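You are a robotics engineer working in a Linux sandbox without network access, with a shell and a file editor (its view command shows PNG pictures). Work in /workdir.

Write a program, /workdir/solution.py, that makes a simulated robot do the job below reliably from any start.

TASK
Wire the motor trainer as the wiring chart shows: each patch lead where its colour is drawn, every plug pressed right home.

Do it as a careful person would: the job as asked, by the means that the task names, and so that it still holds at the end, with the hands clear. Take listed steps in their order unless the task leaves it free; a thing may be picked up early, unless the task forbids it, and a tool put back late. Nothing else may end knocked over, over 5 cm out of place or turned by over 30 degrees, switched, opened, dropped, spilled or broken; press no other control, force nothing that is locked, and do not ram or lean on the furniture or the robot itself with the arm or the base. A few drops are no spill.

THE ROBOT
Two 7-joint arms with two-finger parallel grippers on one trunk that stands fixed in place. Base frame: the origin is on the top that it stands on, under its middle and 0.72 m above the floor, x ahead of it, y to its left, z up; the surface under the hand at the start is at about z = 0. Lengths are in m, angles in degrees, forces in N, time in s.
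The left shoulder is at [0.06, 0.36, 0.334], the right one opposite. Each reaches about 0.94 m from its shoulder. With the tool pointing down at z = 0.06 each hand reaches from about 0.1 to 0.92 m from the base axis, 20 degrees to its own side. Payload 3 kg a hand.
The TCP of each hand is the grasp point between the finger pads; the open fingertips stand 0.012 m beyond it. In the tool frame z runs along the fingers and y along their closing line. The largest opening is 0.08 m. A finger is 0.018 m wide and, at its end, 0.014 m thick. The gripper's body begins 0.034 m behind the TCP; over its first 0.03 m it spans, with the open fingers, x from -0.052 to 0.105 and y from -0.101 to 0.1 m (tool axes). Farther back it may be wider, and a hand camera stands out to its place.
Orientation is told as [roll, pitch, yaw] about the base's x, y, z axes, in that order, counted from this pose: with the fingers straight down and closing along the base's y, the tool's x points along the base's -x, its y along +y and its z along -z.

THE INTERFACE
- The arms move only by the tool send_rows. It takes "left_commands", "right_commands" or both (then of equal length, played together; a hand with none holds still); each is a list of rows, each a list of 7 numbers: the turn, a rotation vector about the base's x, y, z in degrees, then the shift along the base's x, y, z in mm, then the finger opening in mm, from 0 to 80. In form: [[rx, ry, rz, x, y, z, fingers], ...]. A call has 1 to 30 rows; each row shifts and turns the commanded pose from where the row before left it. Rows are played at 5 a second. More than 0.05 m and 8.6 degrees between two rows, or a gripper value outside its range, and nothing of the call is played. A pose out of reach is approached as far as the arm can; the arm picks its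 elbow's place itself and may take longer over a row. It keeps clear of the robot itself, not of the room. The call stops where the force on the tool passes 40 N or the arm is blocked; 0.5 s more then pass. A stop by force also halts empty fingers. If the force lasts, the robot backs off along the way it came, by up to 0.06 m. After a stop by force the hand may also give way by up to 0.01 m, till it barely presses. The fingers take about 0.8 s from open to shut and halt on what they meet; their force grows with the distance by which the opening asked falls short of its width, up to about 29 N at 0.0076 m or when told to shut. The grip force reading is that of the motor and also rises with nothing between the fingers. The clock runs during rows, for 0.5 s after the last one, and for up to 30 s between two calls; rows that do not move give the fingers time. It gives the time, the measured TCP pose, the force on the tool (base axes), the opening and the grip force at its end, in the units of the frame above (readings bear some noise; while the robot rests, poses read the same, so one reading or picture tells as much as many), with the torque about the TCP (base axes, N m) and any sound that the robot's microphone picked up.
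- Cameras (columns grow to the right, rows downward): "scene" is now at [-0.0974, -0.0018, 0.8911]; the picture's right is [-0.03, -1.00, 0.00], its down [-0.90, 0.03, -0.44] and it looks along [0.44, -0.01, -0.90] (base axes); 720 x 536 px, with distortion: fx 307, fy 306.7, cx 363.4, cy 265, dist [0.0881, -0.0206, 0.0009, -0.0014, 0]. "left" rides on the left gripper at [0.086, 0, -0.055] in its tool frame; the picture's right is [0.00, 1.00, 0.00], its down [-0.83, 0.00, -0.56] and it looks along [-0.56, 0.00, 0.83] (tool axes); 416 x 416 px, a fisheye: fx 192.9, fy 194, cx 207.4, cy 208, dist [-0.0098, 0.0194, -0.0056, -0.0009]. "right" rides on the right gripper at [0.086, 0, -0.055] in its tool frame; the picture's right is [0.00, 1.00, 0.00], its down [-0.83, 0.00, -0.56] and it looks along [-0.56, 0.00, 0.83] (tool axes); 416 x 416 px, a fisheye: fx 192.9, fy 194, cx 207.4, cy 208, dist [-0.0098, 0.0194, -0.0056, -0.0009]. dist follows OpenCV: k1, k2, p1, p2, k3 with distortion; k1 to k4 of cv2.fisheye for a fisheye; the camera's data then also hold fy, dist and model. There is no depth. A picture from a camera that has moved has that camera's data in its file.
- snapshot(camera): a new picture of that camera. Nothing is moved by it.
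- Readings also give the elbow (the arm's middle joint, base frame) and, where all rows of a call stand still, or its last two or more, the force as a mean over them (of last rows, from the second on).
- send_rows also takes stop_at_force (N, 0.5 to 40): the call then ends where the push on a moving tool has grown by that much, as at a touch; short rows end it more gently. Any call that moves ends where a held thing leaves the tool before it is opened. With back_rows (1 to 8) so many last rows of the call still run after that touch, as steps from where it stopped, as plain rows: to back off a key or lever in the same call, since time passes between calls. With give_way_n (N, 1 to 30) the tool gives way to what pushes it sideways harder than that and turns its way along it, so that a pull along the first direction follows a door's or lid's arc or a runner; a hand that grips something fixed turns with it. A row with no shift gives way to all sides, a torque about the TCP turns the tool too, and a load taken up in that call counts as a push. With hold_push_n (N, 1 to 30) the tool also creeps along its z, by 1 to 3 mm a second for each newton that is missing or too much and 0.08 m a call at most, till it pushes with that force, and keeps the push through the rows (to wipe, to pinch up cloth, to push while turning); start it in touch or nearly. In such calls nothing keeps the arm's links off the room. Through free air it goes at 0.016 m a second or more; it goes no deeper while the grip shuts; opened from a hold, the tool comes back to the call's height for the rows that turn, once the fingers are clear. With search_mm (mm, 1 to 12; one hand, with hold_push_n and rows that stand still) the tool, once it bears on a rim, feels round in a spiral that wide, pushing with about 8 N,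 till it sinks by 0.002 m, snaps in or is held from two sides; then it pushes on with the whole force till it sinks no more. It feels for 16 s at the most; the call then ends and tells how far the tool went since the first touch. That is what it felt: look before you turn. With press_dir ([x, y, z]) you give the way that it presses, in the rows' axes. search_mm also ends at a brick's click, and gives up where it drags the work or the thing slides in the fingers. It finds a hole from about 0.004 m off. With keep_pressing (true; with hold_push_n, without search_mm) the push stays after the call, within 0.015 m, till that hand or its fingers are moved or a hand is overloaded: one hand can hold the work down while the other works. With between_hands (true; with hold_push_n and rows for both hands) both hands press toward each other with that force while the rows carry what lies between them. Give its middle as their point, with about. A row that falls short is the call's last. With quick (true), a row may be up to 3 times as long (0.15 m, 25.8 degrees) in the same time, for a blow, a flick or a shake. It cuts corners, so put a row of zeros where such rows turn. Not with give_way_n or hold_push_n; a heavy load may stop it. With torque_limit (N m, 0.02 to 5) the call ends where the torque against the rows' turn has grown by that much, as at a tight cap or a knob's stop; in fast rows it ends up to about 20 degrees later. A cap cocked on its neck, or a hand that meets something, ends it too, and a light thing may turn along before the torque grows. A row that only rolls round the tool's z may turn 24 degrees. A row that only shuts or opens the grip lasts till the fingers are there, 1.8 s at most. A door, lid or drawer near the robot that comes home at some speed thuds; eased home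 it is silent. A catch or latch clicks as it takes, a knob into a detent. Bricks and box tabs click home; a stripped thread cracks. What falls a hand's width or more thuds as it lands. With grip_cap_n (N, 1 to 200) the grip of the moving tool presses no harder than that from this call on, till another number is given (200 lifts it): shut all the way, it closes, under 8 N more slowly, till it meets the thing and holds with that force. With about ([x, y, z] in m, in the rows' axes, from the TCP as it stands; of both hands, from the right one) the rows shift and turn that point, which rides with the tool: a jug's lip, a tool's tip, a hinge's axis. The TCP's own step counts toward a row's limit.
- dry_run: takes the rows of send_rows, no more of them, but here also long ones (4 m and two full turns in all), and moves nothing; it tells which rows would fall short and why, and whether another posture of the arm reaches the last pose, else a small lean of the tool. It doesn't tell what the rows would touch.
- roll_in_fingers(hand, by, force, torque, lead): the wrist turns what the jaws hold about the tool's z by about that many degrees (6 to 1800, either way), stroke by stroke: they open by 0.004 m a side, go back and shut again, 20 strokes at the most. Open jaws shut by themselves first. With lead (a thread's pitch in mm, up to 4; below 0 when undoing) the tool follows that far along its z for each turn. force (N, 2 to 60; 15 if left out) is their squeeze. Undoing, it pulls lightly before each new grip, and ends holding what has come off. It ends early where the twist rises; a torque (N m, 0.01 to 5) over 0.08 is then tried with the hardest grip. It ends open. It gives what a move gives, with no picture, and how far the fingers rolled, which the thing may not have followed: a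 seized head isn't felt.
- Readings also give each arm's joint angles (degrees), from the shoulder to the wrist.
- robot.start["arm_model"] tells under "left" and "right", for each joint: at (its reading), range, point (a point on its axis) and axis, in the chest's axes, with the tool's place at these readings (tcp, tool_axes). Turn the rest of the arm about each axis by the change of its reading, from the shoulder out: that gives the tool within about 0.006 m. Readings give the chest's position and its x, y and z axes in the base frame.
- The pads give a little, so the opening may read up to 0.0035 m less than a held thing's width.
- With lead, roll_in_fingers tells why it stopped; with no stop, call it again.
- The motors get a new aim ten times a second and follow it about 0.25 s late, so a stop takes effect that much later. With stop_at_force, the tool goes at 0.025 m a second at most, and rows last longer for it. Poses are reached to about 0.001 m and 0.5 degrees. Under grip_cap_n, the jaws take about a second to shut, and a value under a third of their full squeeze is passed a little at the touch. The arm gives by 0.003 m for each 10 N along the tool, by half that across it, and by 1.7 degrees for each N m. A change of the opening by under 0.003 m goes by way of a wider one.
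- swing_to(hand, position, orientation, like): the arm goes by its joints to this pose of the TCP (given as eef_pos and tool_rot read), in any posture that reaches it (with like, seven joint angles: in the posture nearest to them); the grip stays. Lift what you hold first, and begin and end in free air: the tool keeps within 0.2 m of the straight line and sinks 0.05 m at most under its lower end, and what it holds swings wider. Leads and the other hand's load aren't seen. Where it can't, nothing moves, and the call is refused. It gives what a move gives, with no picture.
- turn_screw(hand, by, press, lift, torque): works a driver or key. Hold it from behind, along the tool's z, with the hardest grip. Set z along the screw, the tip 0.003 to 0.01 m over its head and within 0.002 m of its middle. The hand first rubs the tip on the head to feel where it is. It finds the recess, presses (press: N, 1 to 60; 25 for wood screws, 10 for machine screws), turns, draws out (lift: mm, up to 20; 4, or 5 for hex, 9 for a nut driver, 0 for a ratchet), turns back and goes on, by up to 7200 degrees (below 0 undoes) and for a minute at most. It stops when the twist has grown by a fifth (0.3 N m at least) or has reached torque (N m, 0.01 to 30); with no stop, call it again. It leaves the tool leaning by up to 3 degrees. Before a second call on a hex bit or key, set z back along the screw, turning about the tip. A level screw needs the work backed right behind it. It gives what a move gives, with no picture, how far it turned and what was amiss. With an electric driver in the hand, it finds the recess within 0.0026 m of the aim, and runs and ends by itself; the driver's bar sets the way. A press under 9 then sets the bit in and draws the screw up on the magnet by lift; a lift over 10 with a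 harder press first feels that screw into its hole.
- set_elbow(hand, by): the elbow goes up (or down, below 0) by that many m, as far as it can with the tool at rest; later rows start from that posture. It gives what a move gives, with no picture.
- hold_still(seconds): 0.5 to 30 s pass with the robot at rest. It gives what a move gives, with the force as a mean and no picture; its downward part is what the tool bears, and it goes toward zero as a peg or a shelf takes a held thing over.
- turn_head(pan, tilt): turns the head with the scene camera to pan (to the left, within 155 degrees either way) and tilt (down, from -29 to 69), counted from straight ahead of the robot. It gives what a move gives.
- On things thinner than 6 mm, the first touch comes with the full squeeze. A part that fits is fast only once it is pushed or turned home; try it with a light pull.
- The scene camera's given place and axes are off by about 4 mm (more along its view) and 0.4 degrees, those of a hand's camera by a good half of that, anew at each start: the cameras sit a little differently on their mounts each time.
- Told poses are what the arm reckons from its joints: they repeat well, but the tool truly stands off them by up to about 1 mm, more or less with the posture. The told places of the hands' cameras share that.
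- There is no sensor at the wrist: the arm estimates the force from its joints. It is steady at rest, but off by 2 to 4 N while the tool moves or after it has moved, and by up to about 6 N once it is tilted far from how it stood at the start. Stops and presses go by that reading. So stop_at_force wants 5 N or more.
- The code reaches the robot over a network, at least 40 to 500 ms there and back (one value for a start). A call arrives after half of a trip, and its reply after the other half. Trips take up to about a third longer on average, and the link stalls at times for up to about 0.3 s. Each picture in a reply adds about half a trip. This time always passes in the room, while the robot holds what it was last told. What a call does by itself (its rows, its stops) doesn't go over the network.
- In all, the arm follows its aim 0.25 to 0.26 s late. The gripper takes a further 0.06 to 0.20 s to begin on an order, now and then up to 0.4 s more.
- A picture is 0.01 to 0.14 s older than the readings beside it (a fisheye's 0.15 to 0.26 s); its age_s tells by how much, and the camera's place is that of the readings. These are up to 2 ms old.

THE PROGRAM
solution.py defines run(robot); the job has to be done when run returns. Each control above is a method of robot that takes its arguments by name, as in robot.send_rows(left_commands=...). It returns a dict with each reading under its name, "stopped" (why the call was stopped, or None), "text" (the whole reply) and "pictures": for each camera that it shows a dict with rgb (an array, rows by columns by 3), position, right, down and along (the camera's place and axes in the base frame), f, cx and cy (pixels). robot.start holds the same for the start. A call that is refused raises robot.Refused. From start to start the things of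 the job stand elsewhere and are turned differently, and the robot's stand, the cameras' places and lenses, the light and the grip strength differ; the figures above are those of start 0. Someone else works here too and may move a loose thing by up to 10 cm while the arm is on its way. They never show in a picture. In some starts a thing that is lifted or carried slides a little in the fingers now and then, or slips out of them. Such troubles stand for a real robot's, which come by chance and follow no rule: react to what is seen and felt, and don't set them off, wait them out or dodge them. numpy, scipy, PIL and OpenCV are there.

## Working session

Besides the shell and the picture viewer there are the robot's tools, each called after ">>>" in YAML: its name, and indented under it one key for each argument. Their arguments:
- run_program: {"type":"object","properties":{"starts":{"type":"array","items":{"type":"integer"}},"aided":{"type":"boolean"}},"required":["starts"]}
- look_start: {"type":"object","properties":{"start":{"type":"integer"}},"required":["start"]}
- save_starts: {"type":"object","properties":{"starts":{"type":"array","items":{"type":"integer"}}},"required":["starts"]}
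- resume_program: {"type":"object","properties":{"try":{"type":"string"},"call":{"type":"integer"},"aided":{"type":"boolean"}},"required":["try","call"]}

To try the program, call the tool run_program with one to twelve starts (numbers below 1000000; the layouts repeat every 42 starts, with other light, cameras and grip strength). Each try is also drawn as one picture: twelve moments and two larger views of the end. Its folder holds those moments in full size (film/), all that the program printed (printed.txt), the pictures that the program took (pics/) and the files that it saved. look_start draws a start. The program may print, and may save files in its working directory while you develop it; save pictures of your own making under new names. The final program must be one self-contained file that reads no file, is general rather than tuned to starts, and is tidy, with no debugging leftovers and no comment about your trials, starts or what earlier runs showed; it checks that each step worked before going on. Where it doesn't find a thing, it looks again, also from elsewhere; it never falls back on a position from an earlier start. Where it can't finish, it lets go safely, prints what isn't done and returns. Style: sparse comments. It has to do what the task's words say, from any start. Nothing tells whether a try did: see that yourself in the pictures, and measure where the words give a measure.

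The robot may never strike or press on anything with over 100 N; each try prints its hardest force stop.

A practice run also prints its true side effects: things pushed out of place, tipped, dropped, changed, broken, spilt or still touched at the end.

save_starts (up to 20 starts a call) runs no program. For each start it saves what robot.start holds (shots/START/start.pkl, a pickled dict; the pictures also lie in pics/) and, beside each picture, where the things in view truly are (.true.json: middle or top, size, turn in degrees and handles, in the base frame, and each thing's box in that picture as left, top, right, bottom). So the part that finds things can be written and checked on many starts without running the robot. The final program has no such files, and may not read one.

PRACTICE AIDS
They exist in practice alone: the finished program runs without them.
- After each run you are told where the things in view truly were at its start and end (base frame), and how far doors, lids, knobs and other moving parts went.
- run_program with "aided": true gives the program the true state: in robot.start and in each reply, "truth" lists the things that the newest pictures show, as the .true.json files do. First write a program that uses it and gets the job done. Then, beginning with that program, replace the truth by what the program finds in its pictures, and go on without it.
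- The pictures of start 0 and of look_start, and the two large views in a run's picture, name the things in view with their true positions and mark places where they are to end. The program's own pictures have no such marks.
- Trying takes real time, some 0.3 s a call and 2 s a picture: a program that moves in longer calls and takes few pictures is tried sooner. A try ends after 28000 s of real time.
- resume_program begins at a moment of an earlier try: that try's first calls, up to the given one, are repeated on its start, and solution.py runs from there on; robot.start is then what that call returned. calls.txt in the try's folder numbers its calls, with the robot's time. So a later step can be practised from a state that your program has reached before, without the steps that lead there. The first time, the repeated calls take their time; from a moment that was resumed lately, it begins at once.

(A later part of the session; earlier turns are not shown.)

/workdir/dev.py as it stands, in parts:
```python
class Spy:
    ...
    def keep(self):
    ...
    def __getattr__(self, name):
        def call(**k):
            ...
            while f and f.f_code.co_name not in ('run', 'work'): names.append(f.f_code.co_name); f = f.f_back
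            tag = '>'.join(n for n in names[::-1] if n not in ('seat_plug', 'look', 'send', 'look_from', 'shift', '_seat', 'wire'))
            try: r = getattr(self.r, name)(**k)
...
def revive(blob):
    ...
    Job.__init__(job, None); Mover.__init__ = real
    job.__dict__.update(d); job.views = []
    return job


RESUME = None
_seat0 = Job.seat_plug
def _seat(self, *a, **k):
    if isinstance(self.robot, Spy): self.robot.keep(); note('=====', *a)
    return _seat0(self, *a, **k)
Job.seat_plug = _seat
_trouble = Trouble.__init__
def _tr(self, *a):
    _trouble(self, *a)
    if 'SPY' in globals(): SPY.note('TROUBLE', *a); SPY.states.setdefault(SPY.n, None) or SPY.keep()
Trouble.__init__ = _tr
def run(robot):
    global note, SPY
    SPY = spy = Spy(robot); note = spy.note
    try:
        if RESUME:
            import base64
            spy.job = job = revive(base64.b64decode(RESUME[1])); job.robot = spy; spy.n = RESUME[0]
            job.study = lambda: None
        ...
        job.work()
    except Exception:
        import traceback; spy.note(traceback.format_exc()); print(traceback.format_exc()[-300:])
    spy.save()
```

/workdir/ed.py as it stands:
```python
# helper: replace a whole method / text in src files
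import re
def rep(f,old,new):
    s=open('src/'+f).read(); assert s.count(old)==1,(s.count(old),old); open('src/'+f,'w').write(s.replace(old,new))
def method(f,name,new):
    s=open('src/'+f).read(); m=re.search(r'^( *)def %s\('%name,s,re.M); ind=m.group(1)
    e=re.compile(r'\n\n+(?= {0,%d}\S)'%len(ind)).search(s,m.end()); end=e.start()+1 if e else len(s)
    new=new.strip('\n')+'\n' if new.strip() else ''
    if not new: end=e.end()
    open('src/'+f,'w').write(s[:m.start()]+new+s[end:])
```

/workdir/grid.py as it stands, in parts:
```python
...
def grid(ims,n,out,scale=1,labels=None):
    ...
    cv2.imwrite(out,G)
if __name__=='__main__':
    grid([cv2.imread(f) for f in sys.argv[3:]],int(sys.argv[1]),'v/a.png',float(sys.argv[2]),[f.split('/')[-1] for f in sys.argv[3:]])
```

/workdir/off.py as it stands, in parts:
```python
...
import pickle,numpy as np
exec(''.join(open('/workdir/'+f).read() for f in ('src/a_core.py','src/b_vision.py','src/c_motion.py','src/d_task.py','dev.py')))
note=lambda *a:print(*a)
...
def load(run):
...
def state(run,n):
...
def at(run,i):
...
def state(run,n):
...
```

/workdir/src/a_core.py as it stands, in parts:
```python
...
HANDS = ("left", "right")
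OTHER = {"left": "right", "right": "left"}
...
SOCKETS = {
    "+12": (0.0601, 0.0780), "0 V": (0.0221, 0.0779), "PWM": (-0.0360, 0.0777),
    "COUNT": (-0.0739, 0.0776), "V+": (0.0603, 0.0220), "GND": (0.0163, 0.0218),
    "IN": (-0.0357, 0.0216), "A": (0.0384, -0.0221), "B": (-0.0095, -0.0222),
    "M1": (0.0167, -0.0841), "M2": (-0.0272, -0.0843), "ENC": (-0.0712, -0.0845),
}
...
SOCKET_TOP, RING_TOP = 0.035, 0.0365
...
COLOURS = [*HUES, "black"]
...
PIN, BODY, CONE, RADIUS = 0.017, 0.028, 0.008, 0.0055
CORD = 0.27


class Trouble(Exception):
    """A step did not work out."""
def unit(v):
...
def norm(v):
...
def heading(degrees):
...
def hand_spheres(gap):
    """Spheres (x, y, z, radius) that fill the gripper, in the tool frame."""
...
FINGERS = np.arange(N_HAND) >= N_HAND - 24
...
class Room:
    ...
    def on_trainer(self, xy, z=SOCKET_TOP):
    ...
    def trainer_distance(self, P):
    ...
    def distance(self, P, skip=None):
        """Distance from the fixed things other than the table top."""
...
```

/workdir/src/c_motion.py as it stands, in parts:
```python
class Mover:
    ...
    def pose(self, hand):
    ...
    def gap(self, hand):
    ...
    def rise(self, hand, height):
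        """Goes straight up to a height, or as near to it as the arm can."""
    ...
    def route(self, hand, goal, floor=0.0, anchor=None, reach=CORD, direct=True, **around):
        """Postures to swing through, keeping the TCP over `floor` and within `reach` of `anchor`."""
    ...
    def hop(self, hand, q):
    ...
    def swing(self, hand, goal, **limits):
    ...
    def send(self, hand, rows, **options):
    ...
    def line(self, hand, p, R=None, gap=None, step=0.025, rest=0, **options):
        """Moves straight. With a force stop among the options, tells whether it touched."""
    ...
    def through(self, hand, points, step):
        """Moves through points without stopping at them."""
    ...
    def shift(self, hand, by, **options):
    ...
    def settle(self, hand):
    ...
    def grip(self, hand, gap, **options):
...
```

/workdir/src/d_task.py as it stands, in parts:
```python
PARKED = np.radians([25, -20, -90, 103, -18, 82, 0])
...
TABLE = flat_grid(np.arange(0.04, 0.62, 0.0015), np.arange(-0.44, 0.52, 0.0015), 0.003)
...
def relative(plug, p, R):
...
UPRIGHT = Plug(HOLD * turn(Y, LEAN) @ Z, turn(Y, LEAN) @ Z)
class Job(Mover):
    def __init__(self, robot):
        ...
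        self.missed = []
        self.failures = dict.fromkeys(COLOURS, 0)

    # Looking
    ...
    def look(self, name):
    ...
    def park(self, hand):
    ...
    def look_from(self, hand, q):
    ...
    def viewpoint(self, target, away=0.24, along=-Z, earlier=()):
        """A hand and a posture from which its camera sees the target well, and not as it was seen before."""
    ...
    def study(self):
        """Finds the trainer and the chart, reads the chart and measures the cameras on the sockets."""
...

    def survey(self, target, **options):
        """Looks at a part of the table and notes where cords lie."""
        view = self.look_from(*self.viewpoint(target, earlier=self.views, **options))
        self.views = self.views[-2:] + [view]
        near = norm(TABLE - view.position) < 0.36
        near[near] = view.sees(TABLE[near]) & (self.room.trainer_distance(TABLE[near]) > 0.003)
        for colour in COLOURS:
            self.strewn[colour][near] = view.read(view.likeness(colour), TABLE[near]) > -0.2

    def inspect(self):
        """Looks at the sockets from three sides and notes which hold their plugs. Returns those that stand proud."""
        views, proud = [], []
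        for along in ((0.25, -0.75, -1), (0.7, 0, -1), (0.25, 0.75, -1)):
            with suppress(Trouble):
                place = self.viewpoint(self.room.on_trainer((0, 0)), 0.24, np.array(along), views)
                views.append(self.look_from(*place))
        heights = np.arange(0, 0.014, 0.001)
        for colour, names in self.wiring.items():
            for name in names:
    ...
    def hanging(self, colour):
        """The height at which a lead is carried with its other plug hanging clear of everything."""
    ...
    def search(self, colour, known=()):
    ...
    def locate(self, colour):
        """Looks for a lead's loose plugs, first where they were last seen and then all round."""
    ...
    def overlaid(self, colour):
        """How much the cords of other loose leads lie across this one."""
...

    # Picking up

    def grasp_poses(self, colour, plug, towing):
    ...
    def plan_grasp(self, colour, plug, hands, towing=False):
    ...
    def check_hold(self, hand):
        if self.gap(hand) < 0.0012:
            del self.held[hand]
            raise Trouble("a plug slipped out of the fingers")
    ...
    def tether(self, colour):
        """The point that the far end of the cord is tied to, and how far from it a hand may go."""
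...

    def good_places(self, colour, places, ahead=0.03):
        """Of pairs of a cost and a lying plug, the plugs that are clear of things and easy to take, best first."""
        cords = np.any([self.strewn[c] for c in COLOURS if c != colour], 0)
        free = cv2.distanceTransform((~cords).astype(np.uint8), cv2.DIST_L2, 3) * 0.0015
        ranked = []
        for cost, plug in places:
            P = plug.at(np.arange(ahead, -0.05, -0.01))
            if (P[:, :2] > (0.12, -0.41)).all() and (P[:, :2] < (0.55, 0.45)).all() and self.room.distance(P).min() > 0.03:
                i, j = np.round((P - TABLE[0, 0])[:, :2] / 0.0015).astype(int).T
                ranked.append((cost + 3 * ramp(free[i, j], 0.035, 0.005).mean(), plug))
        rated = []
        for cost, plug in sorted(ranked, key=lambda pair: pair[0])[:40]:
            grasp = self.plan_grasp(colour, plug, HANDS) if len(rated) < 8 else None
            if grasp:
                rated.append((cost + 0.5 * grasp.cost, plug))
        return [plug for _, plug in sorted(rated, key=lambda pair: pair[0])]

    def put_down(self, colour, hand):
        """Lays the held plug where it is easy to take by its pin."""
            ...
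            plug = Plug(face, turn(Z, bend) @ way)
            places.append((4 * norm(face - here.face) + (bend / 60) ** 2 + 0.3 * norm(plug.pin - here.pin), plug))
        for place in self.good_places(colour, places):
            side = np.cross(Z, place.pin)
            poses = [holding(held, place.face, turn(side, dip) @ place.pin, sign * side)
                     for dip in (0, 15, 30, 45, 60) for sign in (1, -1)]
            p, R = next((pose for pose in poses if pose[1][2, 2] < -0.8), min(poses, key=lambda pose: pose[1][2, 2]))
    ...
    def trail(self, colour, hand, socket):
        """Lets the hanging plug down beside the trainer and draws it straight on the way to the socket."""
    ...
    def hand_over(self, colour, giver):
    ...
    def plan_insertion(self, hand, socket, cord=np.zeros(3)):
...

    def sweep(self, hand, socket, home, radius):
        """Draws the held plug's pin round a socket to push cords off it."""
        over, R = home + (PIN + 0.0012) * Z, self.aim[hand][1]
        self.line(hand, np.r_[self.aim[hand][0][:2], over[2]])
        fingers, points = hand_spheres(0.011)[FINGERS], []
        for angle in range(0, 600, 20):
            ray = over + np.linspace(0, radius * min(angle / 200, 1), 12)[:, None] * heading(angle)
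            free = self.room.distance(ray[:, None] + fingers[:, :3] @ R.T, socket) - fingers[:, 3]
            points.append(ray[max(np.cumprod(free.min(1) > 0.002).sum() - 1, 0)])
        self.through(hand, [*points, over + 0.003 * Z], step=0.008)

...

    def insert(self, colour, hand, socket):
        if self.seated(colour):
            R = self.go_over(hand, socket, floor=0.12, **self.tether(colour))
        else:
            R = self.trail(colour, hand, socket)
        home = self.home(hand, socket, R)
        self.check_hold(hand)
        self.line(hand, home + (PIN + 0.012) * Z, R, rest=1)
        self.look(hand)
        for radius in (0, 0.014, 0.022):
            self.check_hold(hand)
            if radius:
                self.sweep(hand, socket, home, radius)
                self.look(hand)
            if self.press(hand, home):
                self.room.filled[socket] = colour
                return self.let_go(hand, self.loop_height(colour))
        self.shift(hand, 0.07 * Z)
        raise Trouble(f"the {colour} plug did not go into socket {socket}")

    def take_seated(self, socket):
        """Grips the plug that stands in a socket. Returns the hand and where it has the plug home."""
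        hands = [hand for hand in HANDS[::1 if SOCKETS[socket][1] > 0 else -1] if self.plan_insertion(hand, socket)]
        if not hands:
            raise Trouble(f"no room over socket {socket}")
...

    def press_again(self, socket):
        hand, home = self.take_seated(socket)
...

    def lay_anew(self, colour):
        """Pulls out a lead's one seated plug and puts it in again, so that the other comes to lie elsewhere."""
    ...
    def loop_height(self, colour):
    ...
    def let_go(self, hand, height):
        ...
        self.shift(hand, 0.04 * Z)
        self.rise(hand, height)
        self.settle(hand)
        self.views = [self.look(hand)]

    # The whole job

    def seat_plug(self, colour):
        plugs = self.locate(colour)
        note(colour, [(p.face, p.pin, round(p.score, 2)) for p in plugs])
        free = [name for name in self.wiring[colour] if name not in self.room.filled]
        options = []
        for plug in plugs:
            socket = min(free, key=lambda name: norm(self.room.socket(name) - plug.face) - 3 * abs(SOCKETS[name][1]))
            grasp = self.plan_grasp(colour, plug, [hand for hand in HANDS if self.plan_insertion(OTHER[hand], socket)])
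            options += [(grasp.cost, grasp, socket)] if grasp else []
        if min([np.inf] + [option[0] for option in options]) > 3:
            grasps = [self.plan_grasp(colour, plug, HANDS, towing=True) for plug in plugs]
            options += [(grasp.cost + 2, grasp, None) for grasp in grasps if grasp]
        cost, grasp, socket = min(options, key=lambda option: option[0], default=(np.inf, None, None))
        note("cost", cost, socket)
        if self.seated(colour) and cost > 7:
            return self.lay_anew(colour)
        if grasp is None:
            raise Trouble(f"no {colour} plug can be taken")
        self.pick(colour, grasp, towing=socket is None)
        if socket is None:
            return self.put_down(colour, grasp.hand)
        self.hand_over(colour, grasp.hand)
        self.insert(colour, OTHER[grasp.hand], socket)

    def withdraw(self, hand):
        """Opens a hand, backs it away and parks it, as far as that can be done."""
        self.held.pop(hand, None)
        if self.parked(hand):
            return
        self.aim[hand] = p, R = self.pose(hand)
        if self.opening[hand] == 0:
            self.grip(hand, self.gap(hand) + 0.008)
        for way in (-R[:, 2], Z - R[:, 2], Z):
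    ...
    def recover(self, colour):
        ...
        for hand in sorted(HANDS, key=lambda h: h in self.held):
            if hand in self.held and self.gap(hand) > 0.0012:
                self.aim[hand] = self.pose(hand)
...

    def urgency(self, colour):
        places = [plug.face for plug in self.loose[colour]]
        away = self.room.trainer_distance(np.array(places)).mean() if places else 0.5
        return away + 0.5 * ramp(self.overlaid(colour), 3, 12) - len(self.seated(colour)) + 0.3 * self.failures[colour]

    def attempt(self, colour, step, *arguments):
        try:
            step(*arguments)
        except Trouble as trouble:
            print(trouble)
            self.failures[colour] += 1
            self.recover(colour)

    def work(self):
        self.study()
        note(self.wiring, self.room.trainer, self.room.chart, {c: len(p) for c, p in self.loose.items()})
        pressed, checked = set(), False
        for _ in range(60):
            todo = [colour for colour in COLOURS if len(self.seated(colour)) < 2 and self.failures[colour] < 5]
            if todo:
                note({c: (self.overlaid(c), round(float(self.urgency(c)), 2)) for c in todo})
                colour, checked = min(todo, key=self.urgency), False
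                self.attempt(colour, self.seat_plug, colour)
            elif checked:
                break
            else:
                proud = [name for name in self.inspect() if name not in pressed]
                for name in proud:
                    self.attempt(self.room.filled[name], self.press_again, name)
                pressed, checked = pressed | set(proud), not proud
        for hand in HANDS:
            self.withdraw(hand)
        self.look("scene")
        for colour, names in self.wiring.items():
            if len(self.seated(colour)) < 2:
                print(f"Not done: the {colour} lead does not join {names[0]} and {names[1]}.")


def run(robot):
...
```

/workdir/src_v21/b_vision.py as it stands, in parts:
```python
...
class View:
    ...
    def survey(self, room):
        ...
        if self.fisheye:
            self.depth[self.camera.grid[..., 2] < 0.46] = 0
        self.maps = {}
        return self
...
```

```bash
cd /workdir && python3 - <<'EOF'
from ed import *
f='d_task.py'
rep(f,'''        self.failures = dict.fromkeys(COLOURS, 0)
''','''        self.tangled = {colour: set() for colour in COLOURS}
        self.tries = dict.fromkeys(COLOURS, 0)
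''')
rep(f,'''    # Picking up
''','''    def crossing(self, colour):
        """The loose leads that touch this one."""
        near = cv2.dilate(self.strewn[colour].astype(np.uint8), np.ones((3, 3), np.uint8)) > 0
        return {c for c in COLOURS if c != colour and not self.seated(c) and (near & self.strewn[c]).sum() > 2}

    # Picking up
''')
method(f,'pick','''
    def aim_at(self, colour, grasp, towing):
        """Takes a last look from just above the plug and corrects the grasp."""
        hand = grasp.hand
        for _ in range(3):
            self.go_above(grasp)
            self.settle(hand)
            view = self.look(hand)
            clues = [(v, v.likeness(colour)) for v in self.views[-2:] + [view]]
            plug = fit_plug(clues, grasp.plug, self.room)
            total, most = plug_evidence(clues[-1:], plug.face[None], plug.pin[None])
            if total[0] < 0.45 * max(most[0], 0.5):
                self.views = [view]
                self.loose[colour] = self.search(colour)
                if not self.loose[colour]:
                    raise Trouble(f"the {colour} plug is not where it was")
                plug = min(self.loose[colour], key=lambda p: norm(p.face - grasp.plug.face))
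            self.loose[colour] = [p for p in self.loose[colour] if norm(p.middle - plug.middle) > 0.01] + [plug]
            before, grasp = grasp, self.plan_grasp(colour, plug, [hand], towing)
            if grasp is None:
                self.missed.append(before.p)
                raise Trouble(f"no room to take the {colour} plug")
            if norm(grasp.p - before.p) < 0.015 and np.abs(grasp.q - before.q)[3:].max() < 0.5:
                return grasp
        raise Trouble(f"the {colour} plug could not be made out")

    def go_above(self, grasp):
        self.park(OTHER[grasp.hand])
        if abs(self.opening[grasp.hand] - grasp.gap) > 0.001:
            self.grip(grasp.hand, grasp.gap)
        self.swing(grasp.hand, grasp.q, floor=0.15)

    def pick(self, colour, grasp, height):
        hand, plug = grasp.hand, grasp.plug
        self.views = []
        self.missed.append(grasp.p)
        self.line(hand, grasp.p - 0.022 * grasp.down, grasp.R, grasp.gap)
        if self.line(hand, grasp.p, stop_at_force=7):
            if norm(self.pose(hand)[0] - grasp.p) > 0.002:
                raise Trouble(f"the fingers met something beside the {colour} plug")
            self.shift(hand, -0.0007 * grasp.down)
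        width = self.width[hand] = self.grip(hand, 0)
        held = relative(plug, *self.pose(hand))
        by_pin = held.face @ held.pin < -0.005
        if not (0.0014 < width < 0.0052 if by_pin else 0.008 < width < 0.0135):
            raise Trouble(f"the {colour} plug was missed")
        self.missed.pop()
        self.loose[colour] = [other for other in self.loose[colour] if other is not plug]
        self.held[hand] = Plug(held.face * [1, 0, 1], unit(held.pin * [1, 0, 1]))
        self.shift(hand, -0.04 * grasp.down)
        self.rise(hand, height)
        self.check_hold(hand)

    def drag_by_cord(self, colour):
        """Draws a lead whose plugs cannot be taken to a better place."""
        marks = TABLE[self.strewn[colour]]
        target = np.median(marks, 0) if len(marks) > 60 else self.room.on_trainer((0, 0))
        self.views = []
        for _ in range(3):
            self.survey(target, away=0.22)
        grasps = [self.plan_grasp(colour, piece, HANDS) for piece in find_cord(self.views, colour, self.room, self.rng)]
        if not any(grasps):
            raise Trouble(f"the {colour} lead cannot be taken anywhere")
        grasp = min(filter(None, grasps), key=lambda grasp: grasp.cost)
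        self.go_above(grasp)
        self.pick(colour, grasp, 0.16)
        self.loose[colour] = []
        self.put_down(colour, grasp.hand)
''')
rep(f,'''        if self.gap(hand) < 0.0012:
            del''','''        if self.gap(hand) < 0.001:
            del''')
rep(f,'''self.gap(hand) > 0.0012:''','''self.gap(hand) > 0.001:''')
method(f,'good_places','''
    def good_places(self, colour, places, ahead=0.03):
        """Of pairs of a cost and a lying plug, yields the plugs that are clear of things and easy to take."""
        cords = np.any([self.strewn[c] for c in COLOURS if c != colour], 0)
        free = cv2.distanceTransform((~cords).astype(np.uint8), cv2.DIST_L2, 3) * 0.0015
        ranked = []
        for cost, plug in places:
            P = plug.at(np.arange(ahead, -0.05, -0.01))
            if (P[:, :2] > (0.12, -0.41)).all() and (P[:, :2] < (0.55, 0.45)).all() and self.room.distance(P).min() > 0.03:
                i, j = np.round((P - TABLE[0, 0])[:, :2] / 0.0015).astype(int).T
                ranked.append((cost + 3 * ramp(free[i, j], 0.035, 0.005).mean(), plug))
        ranked = sorted(ranked, key=lambda pair: pair[0])
        for first in range(0, 70, 10):
            grasps = [(cost, self.plan_grasp(colour, plug, HANDS)) for cost, plug in ranked[first:first + 10]]
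            rated = [(cost + 0.5 * grasp.cost, grasp.plug) for cost, grasp in grasps if grasp]
            yield from (plug for _, plug in sorted(rated, key=lambda pair: pair[0]))
''')
rep(f,'''            places.append((4 * norm(face - here.face) + (bend / 60) ** 2 + 0.3 * norm(plug.pin - here.pin), plug))
''','''            cramped = ramp(norm((face - self.arms[hand].points[1])[:2]), 0.38, 0.28)
            places.append((4 * norm(face - here.face) + (bend / 60) ** 2 + 0.3 * norm(plug.pin - here.pin) + cramped, plug))
''')
rep(f,'''for dip in (0, 15, 30, 45, 60) for sign in (1, -1)]''','''for dip in sorted(range(-90, 91, 15), key=abs) for sign in (1, -1)]''')
method(f,'press','''
    def room_to_feel(self, socket, points, R):
        """Whether the fingers keep clear of other plugs with the TCP at these points."""
        fingers = hand_spheres(0.011)[FINGERS]
        return (self.room.distance(points[:, None] + fingers[:, :3] @ R.T, socket) - fingers[:, 3]).min(1) > 0.002

    def feel_home(self, hand, socket, R):
        """Where the TCP stands when the held plug is right home. The pin feels that height on the bare face."""
        home = self.home(hand, socket, R)
        self.line(hand, home + (PIN + 0.012) * Z, R, rest=1)
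        view = self.look(hand)
        _, saturation, value = view.shade()
        ring = np.array([heading(angle) for angle in range(0, 360, 20)])
        spots = self.room.socket(socket) + 0.014 * ring[:, None] + 0.005 * ring
        bare = view.read(value - 2 * saturation, spots).min(1)
        bare += 3 * self.room_to_feel(socket, home + PIN * Z + 0.014 * ring, R)
        heights = []
        for _ in range(2):
            way = ring[bare.argmax()]
            bare -= ring @ way > 0.5
            self.line(hand, home + 0.014 * way + (PIN + 0.012) * Z)
            if not self.shift(hand, -0.022 * Z, step=0.0015, stop_at_force=6):
                raise Trouble("the held plug does not reach the trainer")
            heights.append(self.pose(hand)[0][2] - PIN_FELT)
            self.shift(hand, 0.008 * Z)
        note("felt", np.array(heights) - home[2])
        return np.r_[home[:2], min(heights)]

    def press(self, hand, home):
        """Presses down until the plug bears, feeling for the hole if need be. Tells whether it went right home."""
        self.line(hand, home + (PIN + 0.005) * Z)
        self.line(hand, home - 0.011 * Z, stop_at_force=15)
        heard = self.now["text"]
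        note("short", self.pose(hand)[0] - home, "snap" in heard)
        if self.pose(hand)[0][2] > home[2] + 0.01:
            self.send(hand, [[0] * 7] * 3, hold_push_n=14, search_mm=5, press_dir=[0, 0, -1])
            self.aim[hand] = self.pose(hand)
            heard += self.now["text"]
            note("short", self.pose(hand)[0] - home, "snap" in heard)
        if 0.0006 < self.pose(hand)[0][2] - home[2] < 0.01:
            self.line(hand, np.r_[self.pose(hand)[0][:2], home[2] - 0.011], stop_at_force=15)
            heard += self.now["text"]
            note("short", self.pose(hand)[0] - home, "snap" in heard)
        if "snap" in heard and self.pose(hand)[0][2] < home[2] + 0.0012:
            return True
        self.line(hand, np.r_[self.pose(hand)[0][:2], home[2] + PIN + 0.003], step=0.008)
        return False
''')
method(f,'sweep','''
    def sweep(self, hand, socket, home, radius):
        """Draws the held plug's pin round a socket to push cords off it."""
        over, R = home + PIN * Z, self.aim[hand][1]
        points = [over]
        for angle in range(0, 600, 20):
            ray = over + np.linspace(0, radius * min(angle / 200, 1), 12)[:, None] * heading(angle)
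            points.append(ray[max(np.cumprod(self.room_to_feel(socket, ray, R)).sum() - 1, 0)])
        self.through(hand, [*points, over + 0.003 * Z], step=0.008)
''')
method(f,'go_over','''
    def go_over(self, hand, socket, cord=np.zeros(3), **limits):
        for R, q in self.plan_insertion(hand, socket, cord):
            if self.route(hand, q, **limits):
                self.swing(hand, q, **limits)
                return R
        raise Trouble(f"no room over socket {socket}")
''')
method(f,'insert','''
    def insert(self, colour, hand, socket):
        """Plugs in the held plug. Where a cord keeps it from going home, that is swept aside."""
        limits = dict(floor=0.12, **self.tether(colour))
        if self.seated(colour):
            R = self.go_over(hand, socket, unit(limits["anchor"] - self.room.socket(socket)), **limits)
        else:
            R = self.trail(colour, hand, socket)
        for _ in range(3):
            self.check_hold(hand)
            home = self.feel_home(hand, socket, R)
            for radius in (0, 0.018, 0.03):
                self.check_hold(hand)
                if radius:
                    self.sweep(hand, socket, home, radius)
                    self.look(hand)
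                if self.press(hand, home):
                    self.room.filled[socket] = colour
                    self.tries[colour] = 0
                    return self.let_go(hand, self.loop_height(colour))
            self.rise(hand, 0.15)
            R = self.go_over(hand, socket, 6 * R[:, 0], **limits)
        raise Trouble(f"the {colour} plug did not go into socket {socket}")
''')
method(f,'take_seated','''
    def plug_anew(self, socket):
        """Pulls a plug out and puts it in again. If the lead's other plug is loose, it comes to lie elsewhere."""
        colour = self.room.filled[socket]
        hands = [hand for hand in HANDS[::1 if SOCKETS[socket][1] > 0 else -1] if self.plan_insertion(hand, socket)]
        if not hands:
            raise Trouble(f"no room over socket {socket}")
        hand = hands[0]
        self.park(OTHER[hand])
        self.grip(hand, 0.02)
        home = self.home(hand, socket, self.go_over(hand, socket, floor=0.17))
        self.line(hand, home + 0.04 * Z)
        self.line(hand, home + 0.002 * Z, stop_at_force=8)
        self.width[hand] = self.grip(hand, 0)
        if self.width[hand] < 0.006:
            del self.room.filled[socket]
        if not 0.009 < self.width[hand] < 0.0135:
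            raise Trouble(f"the plug in socket {socket} was missed")
        self.shift(hand, 0.03 * Z, step=0.005)
        del self.room.filled[socket]
        self.held[hand], self.loose[colour] = UPRIGHT, []
        self.rise(hand, 0.13 if self.seated(colour) else self.hanging(colour))
        self.insert(colour, hand, socket)
''')
method(f,'press_again',''); method(f,'lay_anew','')
method(f,'seat_plug','''
    def seat_plug(self, colour):
        plugs, seated = self.locate(colour), self.seated(colour)
        note(colour, [(p.face, p.pin, round(p.score, 2)) for p in plugs], self.crossing(colour))
        self.tangled[colour] = self.crossing(colour) & self.tangled[colour] if seated else self.crossing(colour)
        if seated and self.waiting(colour):
            return
        free = [name for name in self.wiring[colour] if name not in self.room.filled]
        options = []
        for plug in plugs:
            socket = min(free, key=lambda name: norm(self.room.socket(name) - plug.face) - 3 * abs(SOCKETS[name][1]))
            grasp = self.plan_grasp(colour, plug, [hand for hand in HANDS if self.plan_insertion(OTHER[hand], socket)])
            options += [(grasp.cost, grasp, socket)] if grasp else []
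        if min([np.inf] + [option[0] for option in options]) > 3:
            grasps = [self.plan_grasp(colour, plug, HANDS, towing=True) for plug in plugs]
            options += [(grasp.cost + 2, grasp, None) for grasp in grasps if grasp]
        cost, grasp, socket = min(options, key=lambda option: option[0], default=(np.inf, None, None))
        note("cost", cost, socket)
        self.tries[colour] += 1
        if grasp is None or self.tries[colour] % 4 == 0 or (seated and cost > 7):
            return self.plug_anew(seated[0]) if seated else self.drag_by_cord(colour)
        grasp = self.aim_at(colour, grasp, towing=socket is None)
        self.pick(colour, grasp, 0.11 if seated or socket is None else self.hanging(colour))
        if socket is None:
            return self.put_down(colour, grasp.hand)
        self.hand_over(colour, grasp.hand)
        self.insert(colour, OTHER[grasp.hand], socket)

    def waiting(self, colour):
        """Whether a loose lead hangs on this half-plugged one. Closing the loop now would trap it."""
        return bool(self.seated(colour)) and any(not self.seated(c) and self.tries[c] < 6 for c in self.tangled[colour])
''')
rep(f,'''                self.rise(hand, height)
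                return self.park(hand)
''','''                self.rise(hand, height)
                return self.park(hand)
        with suppress(Trouble):
            self.shift(hand, Z * max(0.4 - self.pose(hand)[0][2], 0))
        with suppress(Trouble):
            self.hop(hand, PARKED)
''')
method(f,'urgency','''
    def urgency(self, colour):
        """Lower for the lead that should be seen to sooner."""
        if self.seated(colour):
            return 5 if self.waiting(colour) else 0.3 * self.tries[colour] - 1
        places = [plug.face for plug in self.loose[colour]]
        away = self.room.trainer_distance(np.array(places)).mean() if places else 0.5
        wanted = any(self.waiting(c) and colour in self.tangled[c] for c in COLOURS)
        return away + 0.5 * ramp(self.overlaid(colour), 3, 12) + 0.15 * self.tries[colour] - wanted
''')
rep(f,'''            self.failures[colour] += 1
''','')
method(f,'work','''
    def work(self):
        self.study()
        note(self.wiring, self.room.trainer, self.room.chart, {c: len(p) for c, p in self.loose.items()})
        redone, checked = set(), False
        for _ in range(70):
            todo = [colour for colour in COLOURS if len(self.seated(colour)) < 2 and self.tries[colour] < 10]
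            if todo:
                note({c: (int(self.overlaid(c)), self.crossing(c), round(float(self.urgency(c)), 2)) for c in todo})
                colour, checked = min(todo, key=self.urgency), False
                self.attempt(colour, self.seat_plug, colour)
            elif checked:
                break
            else:
                proud = [name for name in self.inspect() if name not in redone]
                for name in proud:
                    self.attempt(self.room.filled[name], self.plug_anew, name)
                redone, checked = redone | set(proud), not proud
        for hand in HANDS:
            self.withdraw(hand)
        self.look("scene")
        for colour, names in self.wiring.items():
            if len(self.seated(colour)) < 2:
                print(f"Not done: the {colour} lead does not join {names[0]} and {names[1]}.")
''')
rep('a_core.py','''CORD = 0.27
''','''PIN_FELT, CORD = 0.0155, 0.27
''')
s=open('src/b_vision.py').read()
s+='''

def find_cord(views, colour, room, rng):
    """Straight pieces of cord that lie on the table or the trainer, as stand-ins for plugs."""
    P = flat_grid(np.arange(0.1, 0.62, 0.002), np.arange(-0.42, 0.48, 0.002), 0.002).reshape(-1, 3)
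    P[room.trainer_distance(P) < 0, 2] += SOCKET_TOP
    seen = np.array([view.sees(P) for view in views])
    likeness = np.array([view.read(np.minimum(view.likeness(colour), -view.printed + 1), P) for view in views])
    P = P[(seen.sum(0) > 1) & (np.where(seen, likeness, 1).min(0) > 0.05)]
    pieces = []
    for point in rng.permutation(P)[:200]:
        near = P[norm(P - point) < 0.013]
        middle = near.mean(0)
        if len(near) > 10 and len(pieces) < 24 and all(norm(middle - piece.at(0.012)) > 0.012 for piece in pieces):
            sizes, axes = np.linalg.eigh(np.cov(near.T))
            if sizes[1] < 0.002 ** 2 and sizes[2] > 0.006 ** 2:
                pieces += [Plug(middle + 0.0025 * Z - 0.012 * way, way) for way in (axes[:, 2], -axes[:, 2])]
    return pieces
'''
open('src/b_vision.py','w').write(s)
EOF
python3 - <<'EOF'
import re
s=open('/workdir/dev.py').read()
s=s.replace('''RESUME = None
''','''RESUME = None
LIMIT = 999
CLOSE = False
FORCE = None
class Stop(BaseException): pass
_study0 = Job.study
def _study(self):
    _study0(self)
    if CLOSE:
        for a in COLOURS:
            for b in self.crossing(a):
                if a < b:
                    near = cv2.dilate(self.strewn[a].astype(np.uint8), np.ones((5, 5), np.uint8)) > 0
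                    with suppress(Trouble, ValueError):
                        note('CROSS', a, b, TABLE[near & self.strewn[b]].mean(0))
                        self.look_from(*self.viewpoint(TABLE[near & self.strewn[b]].mean(0), away=0.13))
Job.study = _study
''')
s=s.replace('''    if isinstance(self.robot, Spy): self.robot.keep(); note('=====', *a)
''','''    global LIMIT, FORCE
    LIMIT -= 1
    if LIMIT < 0: raise Stop()
    if isinstance(self.robot, Spy): self.robot.keep(); note('=====', *a)
    if FORCE:
        f, FORCE = FORCE, None
        return f(self)
''')
s=s.replace('''    except Exception:
''','''    except Stop: pass
    except Exception:
''')
s=s.replace("    job.__dict__.update(d); job.views = []\n","    job.barred = {h: [] for h in HANDS}; job.__dict__.update(d); job.views = []\n")
s=s.replace("'_seat', 'wire')","'_seat', 'wire', 'attempt', '_study', 'hop')")
open('/workdir/dev.py','w').write(s)
EOF
./build.sh && python3 - <<'EOF'
from off import *
for s in (2,8,10,23,27):
    j=state(f'runs/021_start{s}',38)
    cnt={}
    for a in COLOURS:
        near = cv2.dilate(j.strewn[a].astype(np.uint8), np.ones((3, 3), np.uint8)) > 0
        for b in COLOURS:
            if a<b and (near&j.strewn[b]).sum(): cnt[a[:3]+b[:3]]=int((near&j.strewn[b]).sum())
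    print(s,cnt,{c[:3]:int(j.strewn[c].sum()) for c in COLOURS})
EOF
sed -i 's/j.parked\[h\]=j.postures(h,\[(np.array(PARK\[h\]),DOWN)\],other=False)\[0\]\[0\]; j.now\[h+._joint angles.\]=np.degrees(j.parked\[h\])/j.now[h+"_joint angles"]=np.degrees(PARKED)/' t4.py; nproc; (for a in 0 5 10 15 20 25 30 35; do python3 t4.py $a $((a+5)) > /tmp/t4_$a.txt & done; wait); cat /tmp/t4_{0,5,10,15,20,25,30,35}.txt | python3 -c "
import sys,re
for l in sys.stdin:
    n=l.split()[0]; parts=l[len(n):].rsplit(' ',1)[0].split('|')
    bad=[p.strip() for p in parts if p.count('[')==2]
    if bad: print(n,' | '.join(bad))"
```

```text
2 {'redyel': 20, 'orared': 20, 'orayel': 22, 'grered': 20, 'greora': 20, 'greyel': 20, 'blured': 20, 'bluora': 20, 'bluyel': 20, 'blugre': 20, 'blared': 33, 'blaora': 20, 'blayel': 44, 'blagre': 31, 'blablu': 21} {'red': 788, 'ora': 878, 'yel': 646, 'gre': 608, 'blu': 810, 'bla': 2525}
8 {'redyel': 22, 'orared': 22, 'orayel': 22, 'grered': 22, 'greora': 22, 'greyel': 22, 'blured': 22, 'bluora': 22, 'bluyel': 22, 'blugre': 22, 'blared': 63, 'blaora': 46, 'blayel': 88, 'blagre': 27, 'blablu': 29} {'red': 744, 'ora': 851, 'yel': 996, 'gre': 841, 'blu': 1263, 'bla': 3195}
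10 {'redyel': 17, 'orared': 17, 'orayel': 17, 'grered': 17, 'greora': 17, 'greyel': 17, 'blured': 17, 'bluora': 17, 'bluyel': 17, 'blugre': 17, 'blared': 107, 'blaora': 34, 'blayel': 38, 'blagre': 57, 'blablu': 29} {'red': 849, 'ora': 934, 'yel': 948, 'gre': 697, 'blu': 1168, 'bla': 2882}
23 {'redyel': 21, 'orared': 21, 'orayel': 39, 'grered': 21, 'greora': 21, 'greyel': 21, 'blured': 21, 'bluora': 21, 'bluyel': 21, 'blugre': 21, 'blared': 21, 'blaora': 52, 'blayel': 23, 'blagre': 36, 'blablu': 68} {'red': 827, 'ora': 984, 'yel': 672, 'gre': 745, 'blu': 920, 'bla': 1687}
27 {'redyel': 13, 'orared': 13, 'orayel': 13, 'grered': 13, 'greora': 13, 'greyel': 13, 'blured': 13, 'bluora': 13, 'bluyel': 13, 'blugre': 15, 'blared': 32, 'blaora': 34, 'blayel': 19, 'blagre': 57, 'blablu': 19} {'red': 874, 'ora': 1038, 'yel': 939, 'gre': 820, 'blu': 1173, 'bla': 2893}
2
0 yel [towr 0.20,0.29] [towr 0.19,0.27]
1 bla [towr 0.18,0.27] [towr 0.18,0.24]
7 yel [towl 0.15,0.24] [towr 0.16,0.21]
8 yel [towr 0.21,0.33] [towr 0.19,0.31]
9 bla [NONE 0.14,0.26] [towr 0.13,0.24]
15 yel [towr 0.21,0.33] [towr 0.21,0.30]
16 yel [towl 0.21,0.36] [towr 0.21,0.33] | bla [NONE 0.14,0.26] [towr 0.14,0.23]
17 red [NONE 0.14,0.20] [towr 0.15,0.17] | bla [towl 0.23,0.37] [towr 0.23,0.34]
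18 bla [NONE 0.14,0.20] [towr 0.15,0.17]
19 yel [towl 0.20,0.31] [towr 0.22,0.28] | gre [towl 0.19,-0.20] [NONE 0.17,-0.22]
24 bla [towl 0.20,0.28] [towr 0.22,0.25]
25 yel [towr 0.24,0.33] [towr 0.22,0.30]
27 red [NONE 0.12,0.24] [NONE 0.13,0.21] | gre [towr 0.08,-0.10] [towl 0.09,-0.13] | blu [towl 0.11,0.04] [NONE 0.11,0.01]
29 yel [towl 0.26,0.37] [towr 0.24,0.34]
30 yel [towr 0.23,0.35] [towr 0.21,0.32] | blu [towr 0.13,-0.06] [towl 0.11,-0.09] | bla [NONE 0.11,0.22] [towr 0.11,0.19]
32 yel [towr 0.16,0.24] [towr 0.17,0.21]
34 bla [towr 0.17,0.26] [towr 0.17,0.23]
37 yel [towl 0.20,0.31] [towr 0.22,0.28]
38 yel [towl 0.27,0.42] [towl 0.26,0.39] | blu [towr 0.14,0.01] [towr 0.13,-0.02] | bla [towr 0.12,0.22] [towr 0.11,0.19]
39 yel [towr 0.14,0.27] [towr 0.13,0.25]
```

```bash
cd /workdir && cat > t16.py <<'EOF'
from off import *
from grid import *
import sys
BGR=dict(red=(0,0,255),orange=(0,140,255),yellow=(0,230,230),green=(0,180,0),blue=(255,80,0),black=(0,0,0))
def masks(run,upto=39):
    L=load(run)[0]; j=state(run,max(n for n in load(run)[1] if n<=upto))
    for c in COLOURS: j.strewn[c][:]=False
    for i,(t,c,r) in enumerate(L):
        if t.endswith('survey') and r['n']<=upto:
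            _,v=at(run,i); j.note_cords(v) if hasattr(j,'note_cords') else None
    return j
def pic(j):
    im=np.full((*TABLE.shape[:2],3),235,np.uint8)
    for c in COLOURS[::-1]: im[j.strewn[c]]=BGR[c]
    return im[::-1,::-1].copy()
if __name__=='__main__':
  ims=[];lb=[]
  for a in sys.argv[1:]:
    run,n=a.split(':'); run='runs/'+run.replace('_','_start')
    j=masks(run,int(n)) if hasattr(Job,'note_cords') else state(run,int(n))
    ims.append(pic(j)); lb.append(a); print(a,{c[:3]:j.crossing(c) for c in COLOURS if j.crossing(c)} if hasattr(Job,'note_cords') else '')
  grid(ims,2,'v/a.png',1,lb)
EOF
python3 t16.py 021_2:38 021_8:38 021_10:38 021_27:38
```

```text
021_2:38 
021_8:38 
021_10:38 
021_27:38 
```

View /workdir/v/a.png

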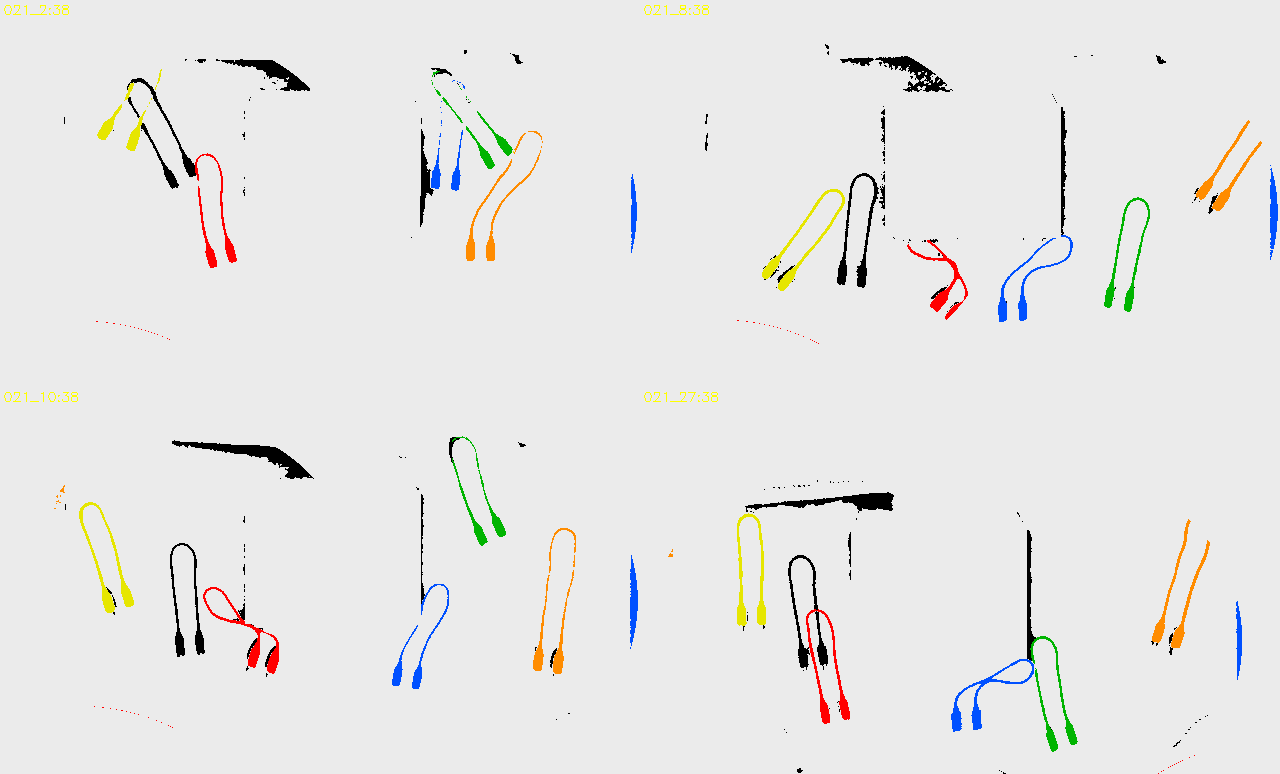

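```bash
cd /workdir && python3 - <<'EOF'
from ed import *
f='d_task.py'
method(f,'survey','''
    def survey(self, target, **options):
        view = self.look_from(*self.viewpoint(target, earlier=self.views, **options))
        self.views = self.views[-2:] + [view]
        self.note_cords(view)

    def note_cords(self, view):
        """Marks where on the table each colour lies."""
        near = norm(TABLE - view.position) < 0.36
        near[near] = view.sees(TABLE[near]) & (self.room.trainer_distance(TABLE[near]) > 0.003)
        for colour in COLOURS:
            marks = np.zeros(near.shape, np.uint8)
            marks[near] = view.read(view.likeness(colour), TABLE[near]) > (0.1 if colour == "black" else -0.3)
            _, parts, stats, _ = cv2.connectedComponentsWithStats(marks)
            lead = stats[:, cv2.CC_STAT_AREA] > (70 if colour == "black" else 8)
            lead[parts[cv2.distanceTransform(marks, cv2.DIST_L2, 3) > 7]] = False
            self.strewn[colour][near] = (lead[parts] & (marks > 0))[near]
''')
rep('b_vision.py','''            self.depth[self.camera.grid[..., 2] < 0.46] = 0
''','''            self.depth[self.camera.grid[..., 2] < 0.49] = 0
''')
EOF
python3 t16.py 021_2:38 021_8:38 021_10:38 021_27:38; ./build.sh runs/021_start23 262; echo "LIMIT=3" >> solution.py
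```

```text
021_2:38 {'red': {'black'}, 'yel': {'black'}, 'bla': {'red', 'yellow'}}
021_8:38 {}
021_10:38 {}
021_27:38 {'red': {'black'}, 'gre': {'blue', 'black'}, 'blu': {'green'}, 'bla': {'red', 'green'}}
```

View /workdir/v/a.png

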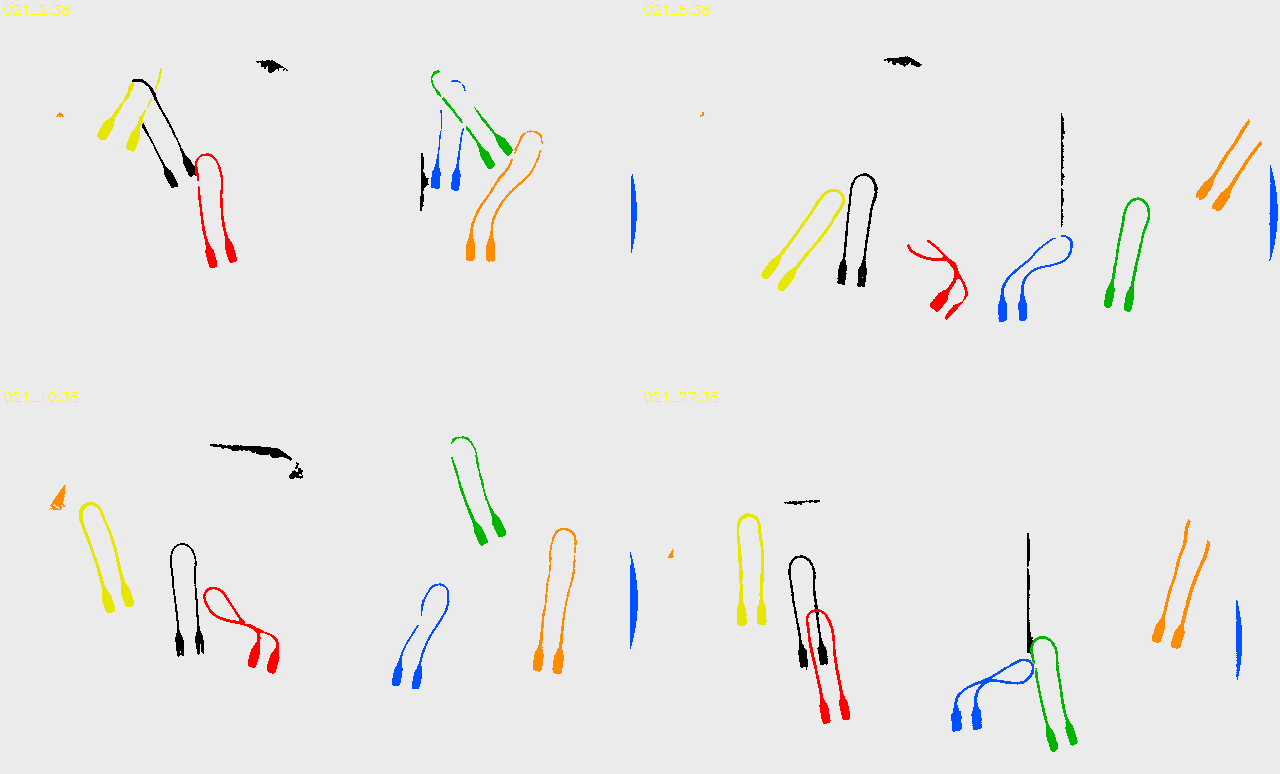

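>>> resume_program:
  try: "021_start23"
  call: 262

```text
start 23: the program ran to its end; ended at 812 s after 143 calls; force stops 0; side effects: orange patch lead is still touched; picture: runs/024_start23/film.png
truly, at the start (base frame, m): red patch lead middle [0.288, 0.196, 0.003]; red banana plug middle [0.194, 0.195, 0.006], turned -80.0 degrees; red banana plug middle [0.199, 0.166, 0.006], turned -80.0 degrees; black patch lead middle [0.468, 0.242, 0.003]; black banana plug middle [0.393, 0.277, 0.006], turned -116.0 degrees; black banana plug middle [0.38, 0.25, 0.006], turned -116.0 degrees; yellow patch lead middle [0.464, 0.416, 0.002]; yellow banana plug middle [0.382, 0.371, 0.006], turned -53.0 degrees; yellow banana plug middle [0.4, 0.348, 0.006], turned -53.0 degrees; blue patch lead middle [0.29, -0.118, 0.003]; blue banana plug middle [0.198, -0.104, 0.006], turned -69.0 degrees; blue banana plug middle [0.209, -0.132, 0.006], turned -69.0 degrees; green patch lead middle [0.455, -0.197, 0.003]; green banana plug middle [0.363, -0.209, 0.006], turned -74.0 degrees; green banana plug middle [0.371, -0.238, 0.006], turned -74.0 degrees; orange patch lead middle [0.329, -0.257, 0.002]
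truly, at the end (base frame, m): red patch lead middle [0.438, 0.078, 0.062]; red banana plug middle [0.425, 0.042, 0.045], turned 62.0 degrees; red banana plug middle [0.425, 0.098, 0.045], turned 166.0 degrees; black patch lead middle [0.368, 0.099, 0.049]; black banana plug middle [0.398, 0.201, 0.009], turned -6.0 degrees; black banana plug middle [0.387, 0.098, 0.045], turned 168.0 degrees; yellow patch lead middle [0.464, 0.416, 0.002]; yellow banana plug middle [0.382, 0.371, 0.006], turned -53.0 degrees; yellow banana plug middle [0.4, 0.348, 0.006], turned -53.0 degrees; blue patch lead middle [0.361, -0.01, 0.058]; blue banana plug middle [0.403, -0.002, 0.045], turned 125.0 degrees; blue banana plug middle [0.337, -0.064, 0.045], turned 30.0 degrees; green patch lead middle [0.387, -0.037, 0.065]; green banana plug middle [0.381, -0.064, 0.045], turned 33.0 degrees; green banana plug middle [0.355, -0.002, 0.045], turned 64.0 degrees; orange patch lead middle [0.3, -0.049, 0.223]
```

```bash
cd /workdir; grep -e felt -e short -e ===== -e TROUBLE -e Trace -e Error runs/024_start23/trace.txt | cut -c1-120 | head -40; ./tr.sh runs/024_start23 290 312 150 | head -32
```

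```text
[262 522s 0r] ===== green
[299 597s 75r] felt [0.0011 0.001 ]
[301 601s 82r] short [-0.0008 -0.0006  0.0028] True
[302 602s 84r] short [-0.0007 -0.0006  0.0023] True
[308 616s 108r] short [-0.0007 -0.0005 -0.0003] True
[313 622s 115r] ===== black
[350 699s 208r] felt [0.0017 0.0016]
[352 702s 213r] short [-0.0002  0.0004  0.0142] False
[353 706s 219r] short [-0.0006 -0.0004 -0.0004] True
[358 713s 225r] ===== orange
[398 801s 343r] felt [-0.0004 -0.0003]
[400 804s 350r] short [ 0.0001 -0.0002 -0.0007] True
[291 584s] insert>go_over>swing><genexpr> l [0.3554, -0.0015, 0.1362] [0, -15, -90] F [-1.0, 0.5, 0.7] gap 0.0113 
[292 586s] insert>feel_home>line l [0.356, -0.0008, 0.0856] [0, -15, -90] F [-1.4, 0.5, 0.4] gap 0.0113 
[293 586s] snap 3 left insert>feel_home
[294 587s] insert>feel_home>line l [0.3418, -0.0014, 0.0853] [0, -15, -90] F [-0.9, 0.9, 0.2] gap 0.0113 
[295 590s] insert>feel_home>line l [0.3422, -0.0014, 0.0726] [0, -15, -90] F [-0.5, 0.2, 1.5] gap 0.0113 the force on the tool changed by as much as w
[296 592s] insert>feel_home>line l [0.3422, -0.0013, 0.0807] [0, -15, -90] F [-1.4, 0.7, 0.2] gap 0.0113 
[297 593s] insert>feel_home>line l [0.37, -0.0016, 0.085] [0, -15, -90] F [-2.0, 0.2, -0.1] gap 0.0113 
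[298 596s] insert>feel_home>line l [0.3698, -0.0009, 0.0725] [0, -15, -90] F [-1.6, 1.1, -0.2] gap 0.0113 the force on the tool changed by as much as 
[299 597s] insert>feel_home>line l [0.3697, -0.0013, 0.0806] [0, -15, -90] F [-2.2, 0.5, 0.0] gap 0.0113 
[299 597s] felt [0.0011 0.001 ]
[300 598s] insert>press>line l [0.3554, -0.0016, 0.0789] [0, -15, -90] F [-1.6, 1.8, 0.7] gap 0.0113 
[301 601s] insert>press>line l [0.3549, -0.0019, 0.0598] [0, -15, -90] F [-1.0, 1.3, 3.1] gap 0.0113 heard: snap the force on the tool changed by as m
[301 601s] short [-0.0008 -0.0006  0.0028] True
[302 602s] insert>press>line l [0.355, -0.0019, 0.0593] [0, -15, -90] F [-2.6, 1.0, 4.0] gap 0.0113 the force on the tool changed by as much as was as
[302 602s] short [-0.0007 -0.0006  0.0023] True
[303 604s] insert>press>line l [0.3555, -0.0016, 0.0757] [0, -15, -90] F [-1.5, 0.4, 0.1] gap 0.0113 heard: pop 
[304 610s] insert>sweep>through l [0.3388, -0.0072, 0.073] [0, -15, -90] F [-0.7, 0.5, 0.2] gap 0.0113 
[305 612s] insert>sweep>through l [0.3563, -0.0015, 0.0763] [0, -15, -90] F [-1.3, 0.6, -0.3] gap 0.0113 
[306 612s] snap 4 left insert
[307 614s] insert>press>line l [0.3563, -0.0013, 0.0784] [0, -15, -90] F [-1.0, -0.1, 0.5] gap 0.0113 
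[308 616s] insert>press>line l [0.355, -0.0018, 0.0567] [0, -15, -90] F [-1.9, -0.9, 1.5] gap 0.0113 heard: snap the force on the tool changed by as m
[308 616s] short [-0.0007 -0.0005 -0.0003] True
[309 618s] insert>let_go>grip l [0.3561, -0.0014, 0.0566] [0, -15, -90] F [-1.1, -0.2, 1.1] gap 0.0203 
[310 619s] insert>let_go>line l [0.3551, -0.0015, 0.0962] [0, -15, -90] F [-1.3, 0.9, -1.2] gap 0.0203 
[311 621s] insert>let_go>rise>line l [0.3557, -0.0013, 0.2656] [0, -15, -90] F [0.5, 0.7, 0.1] gap 0.0203 
```

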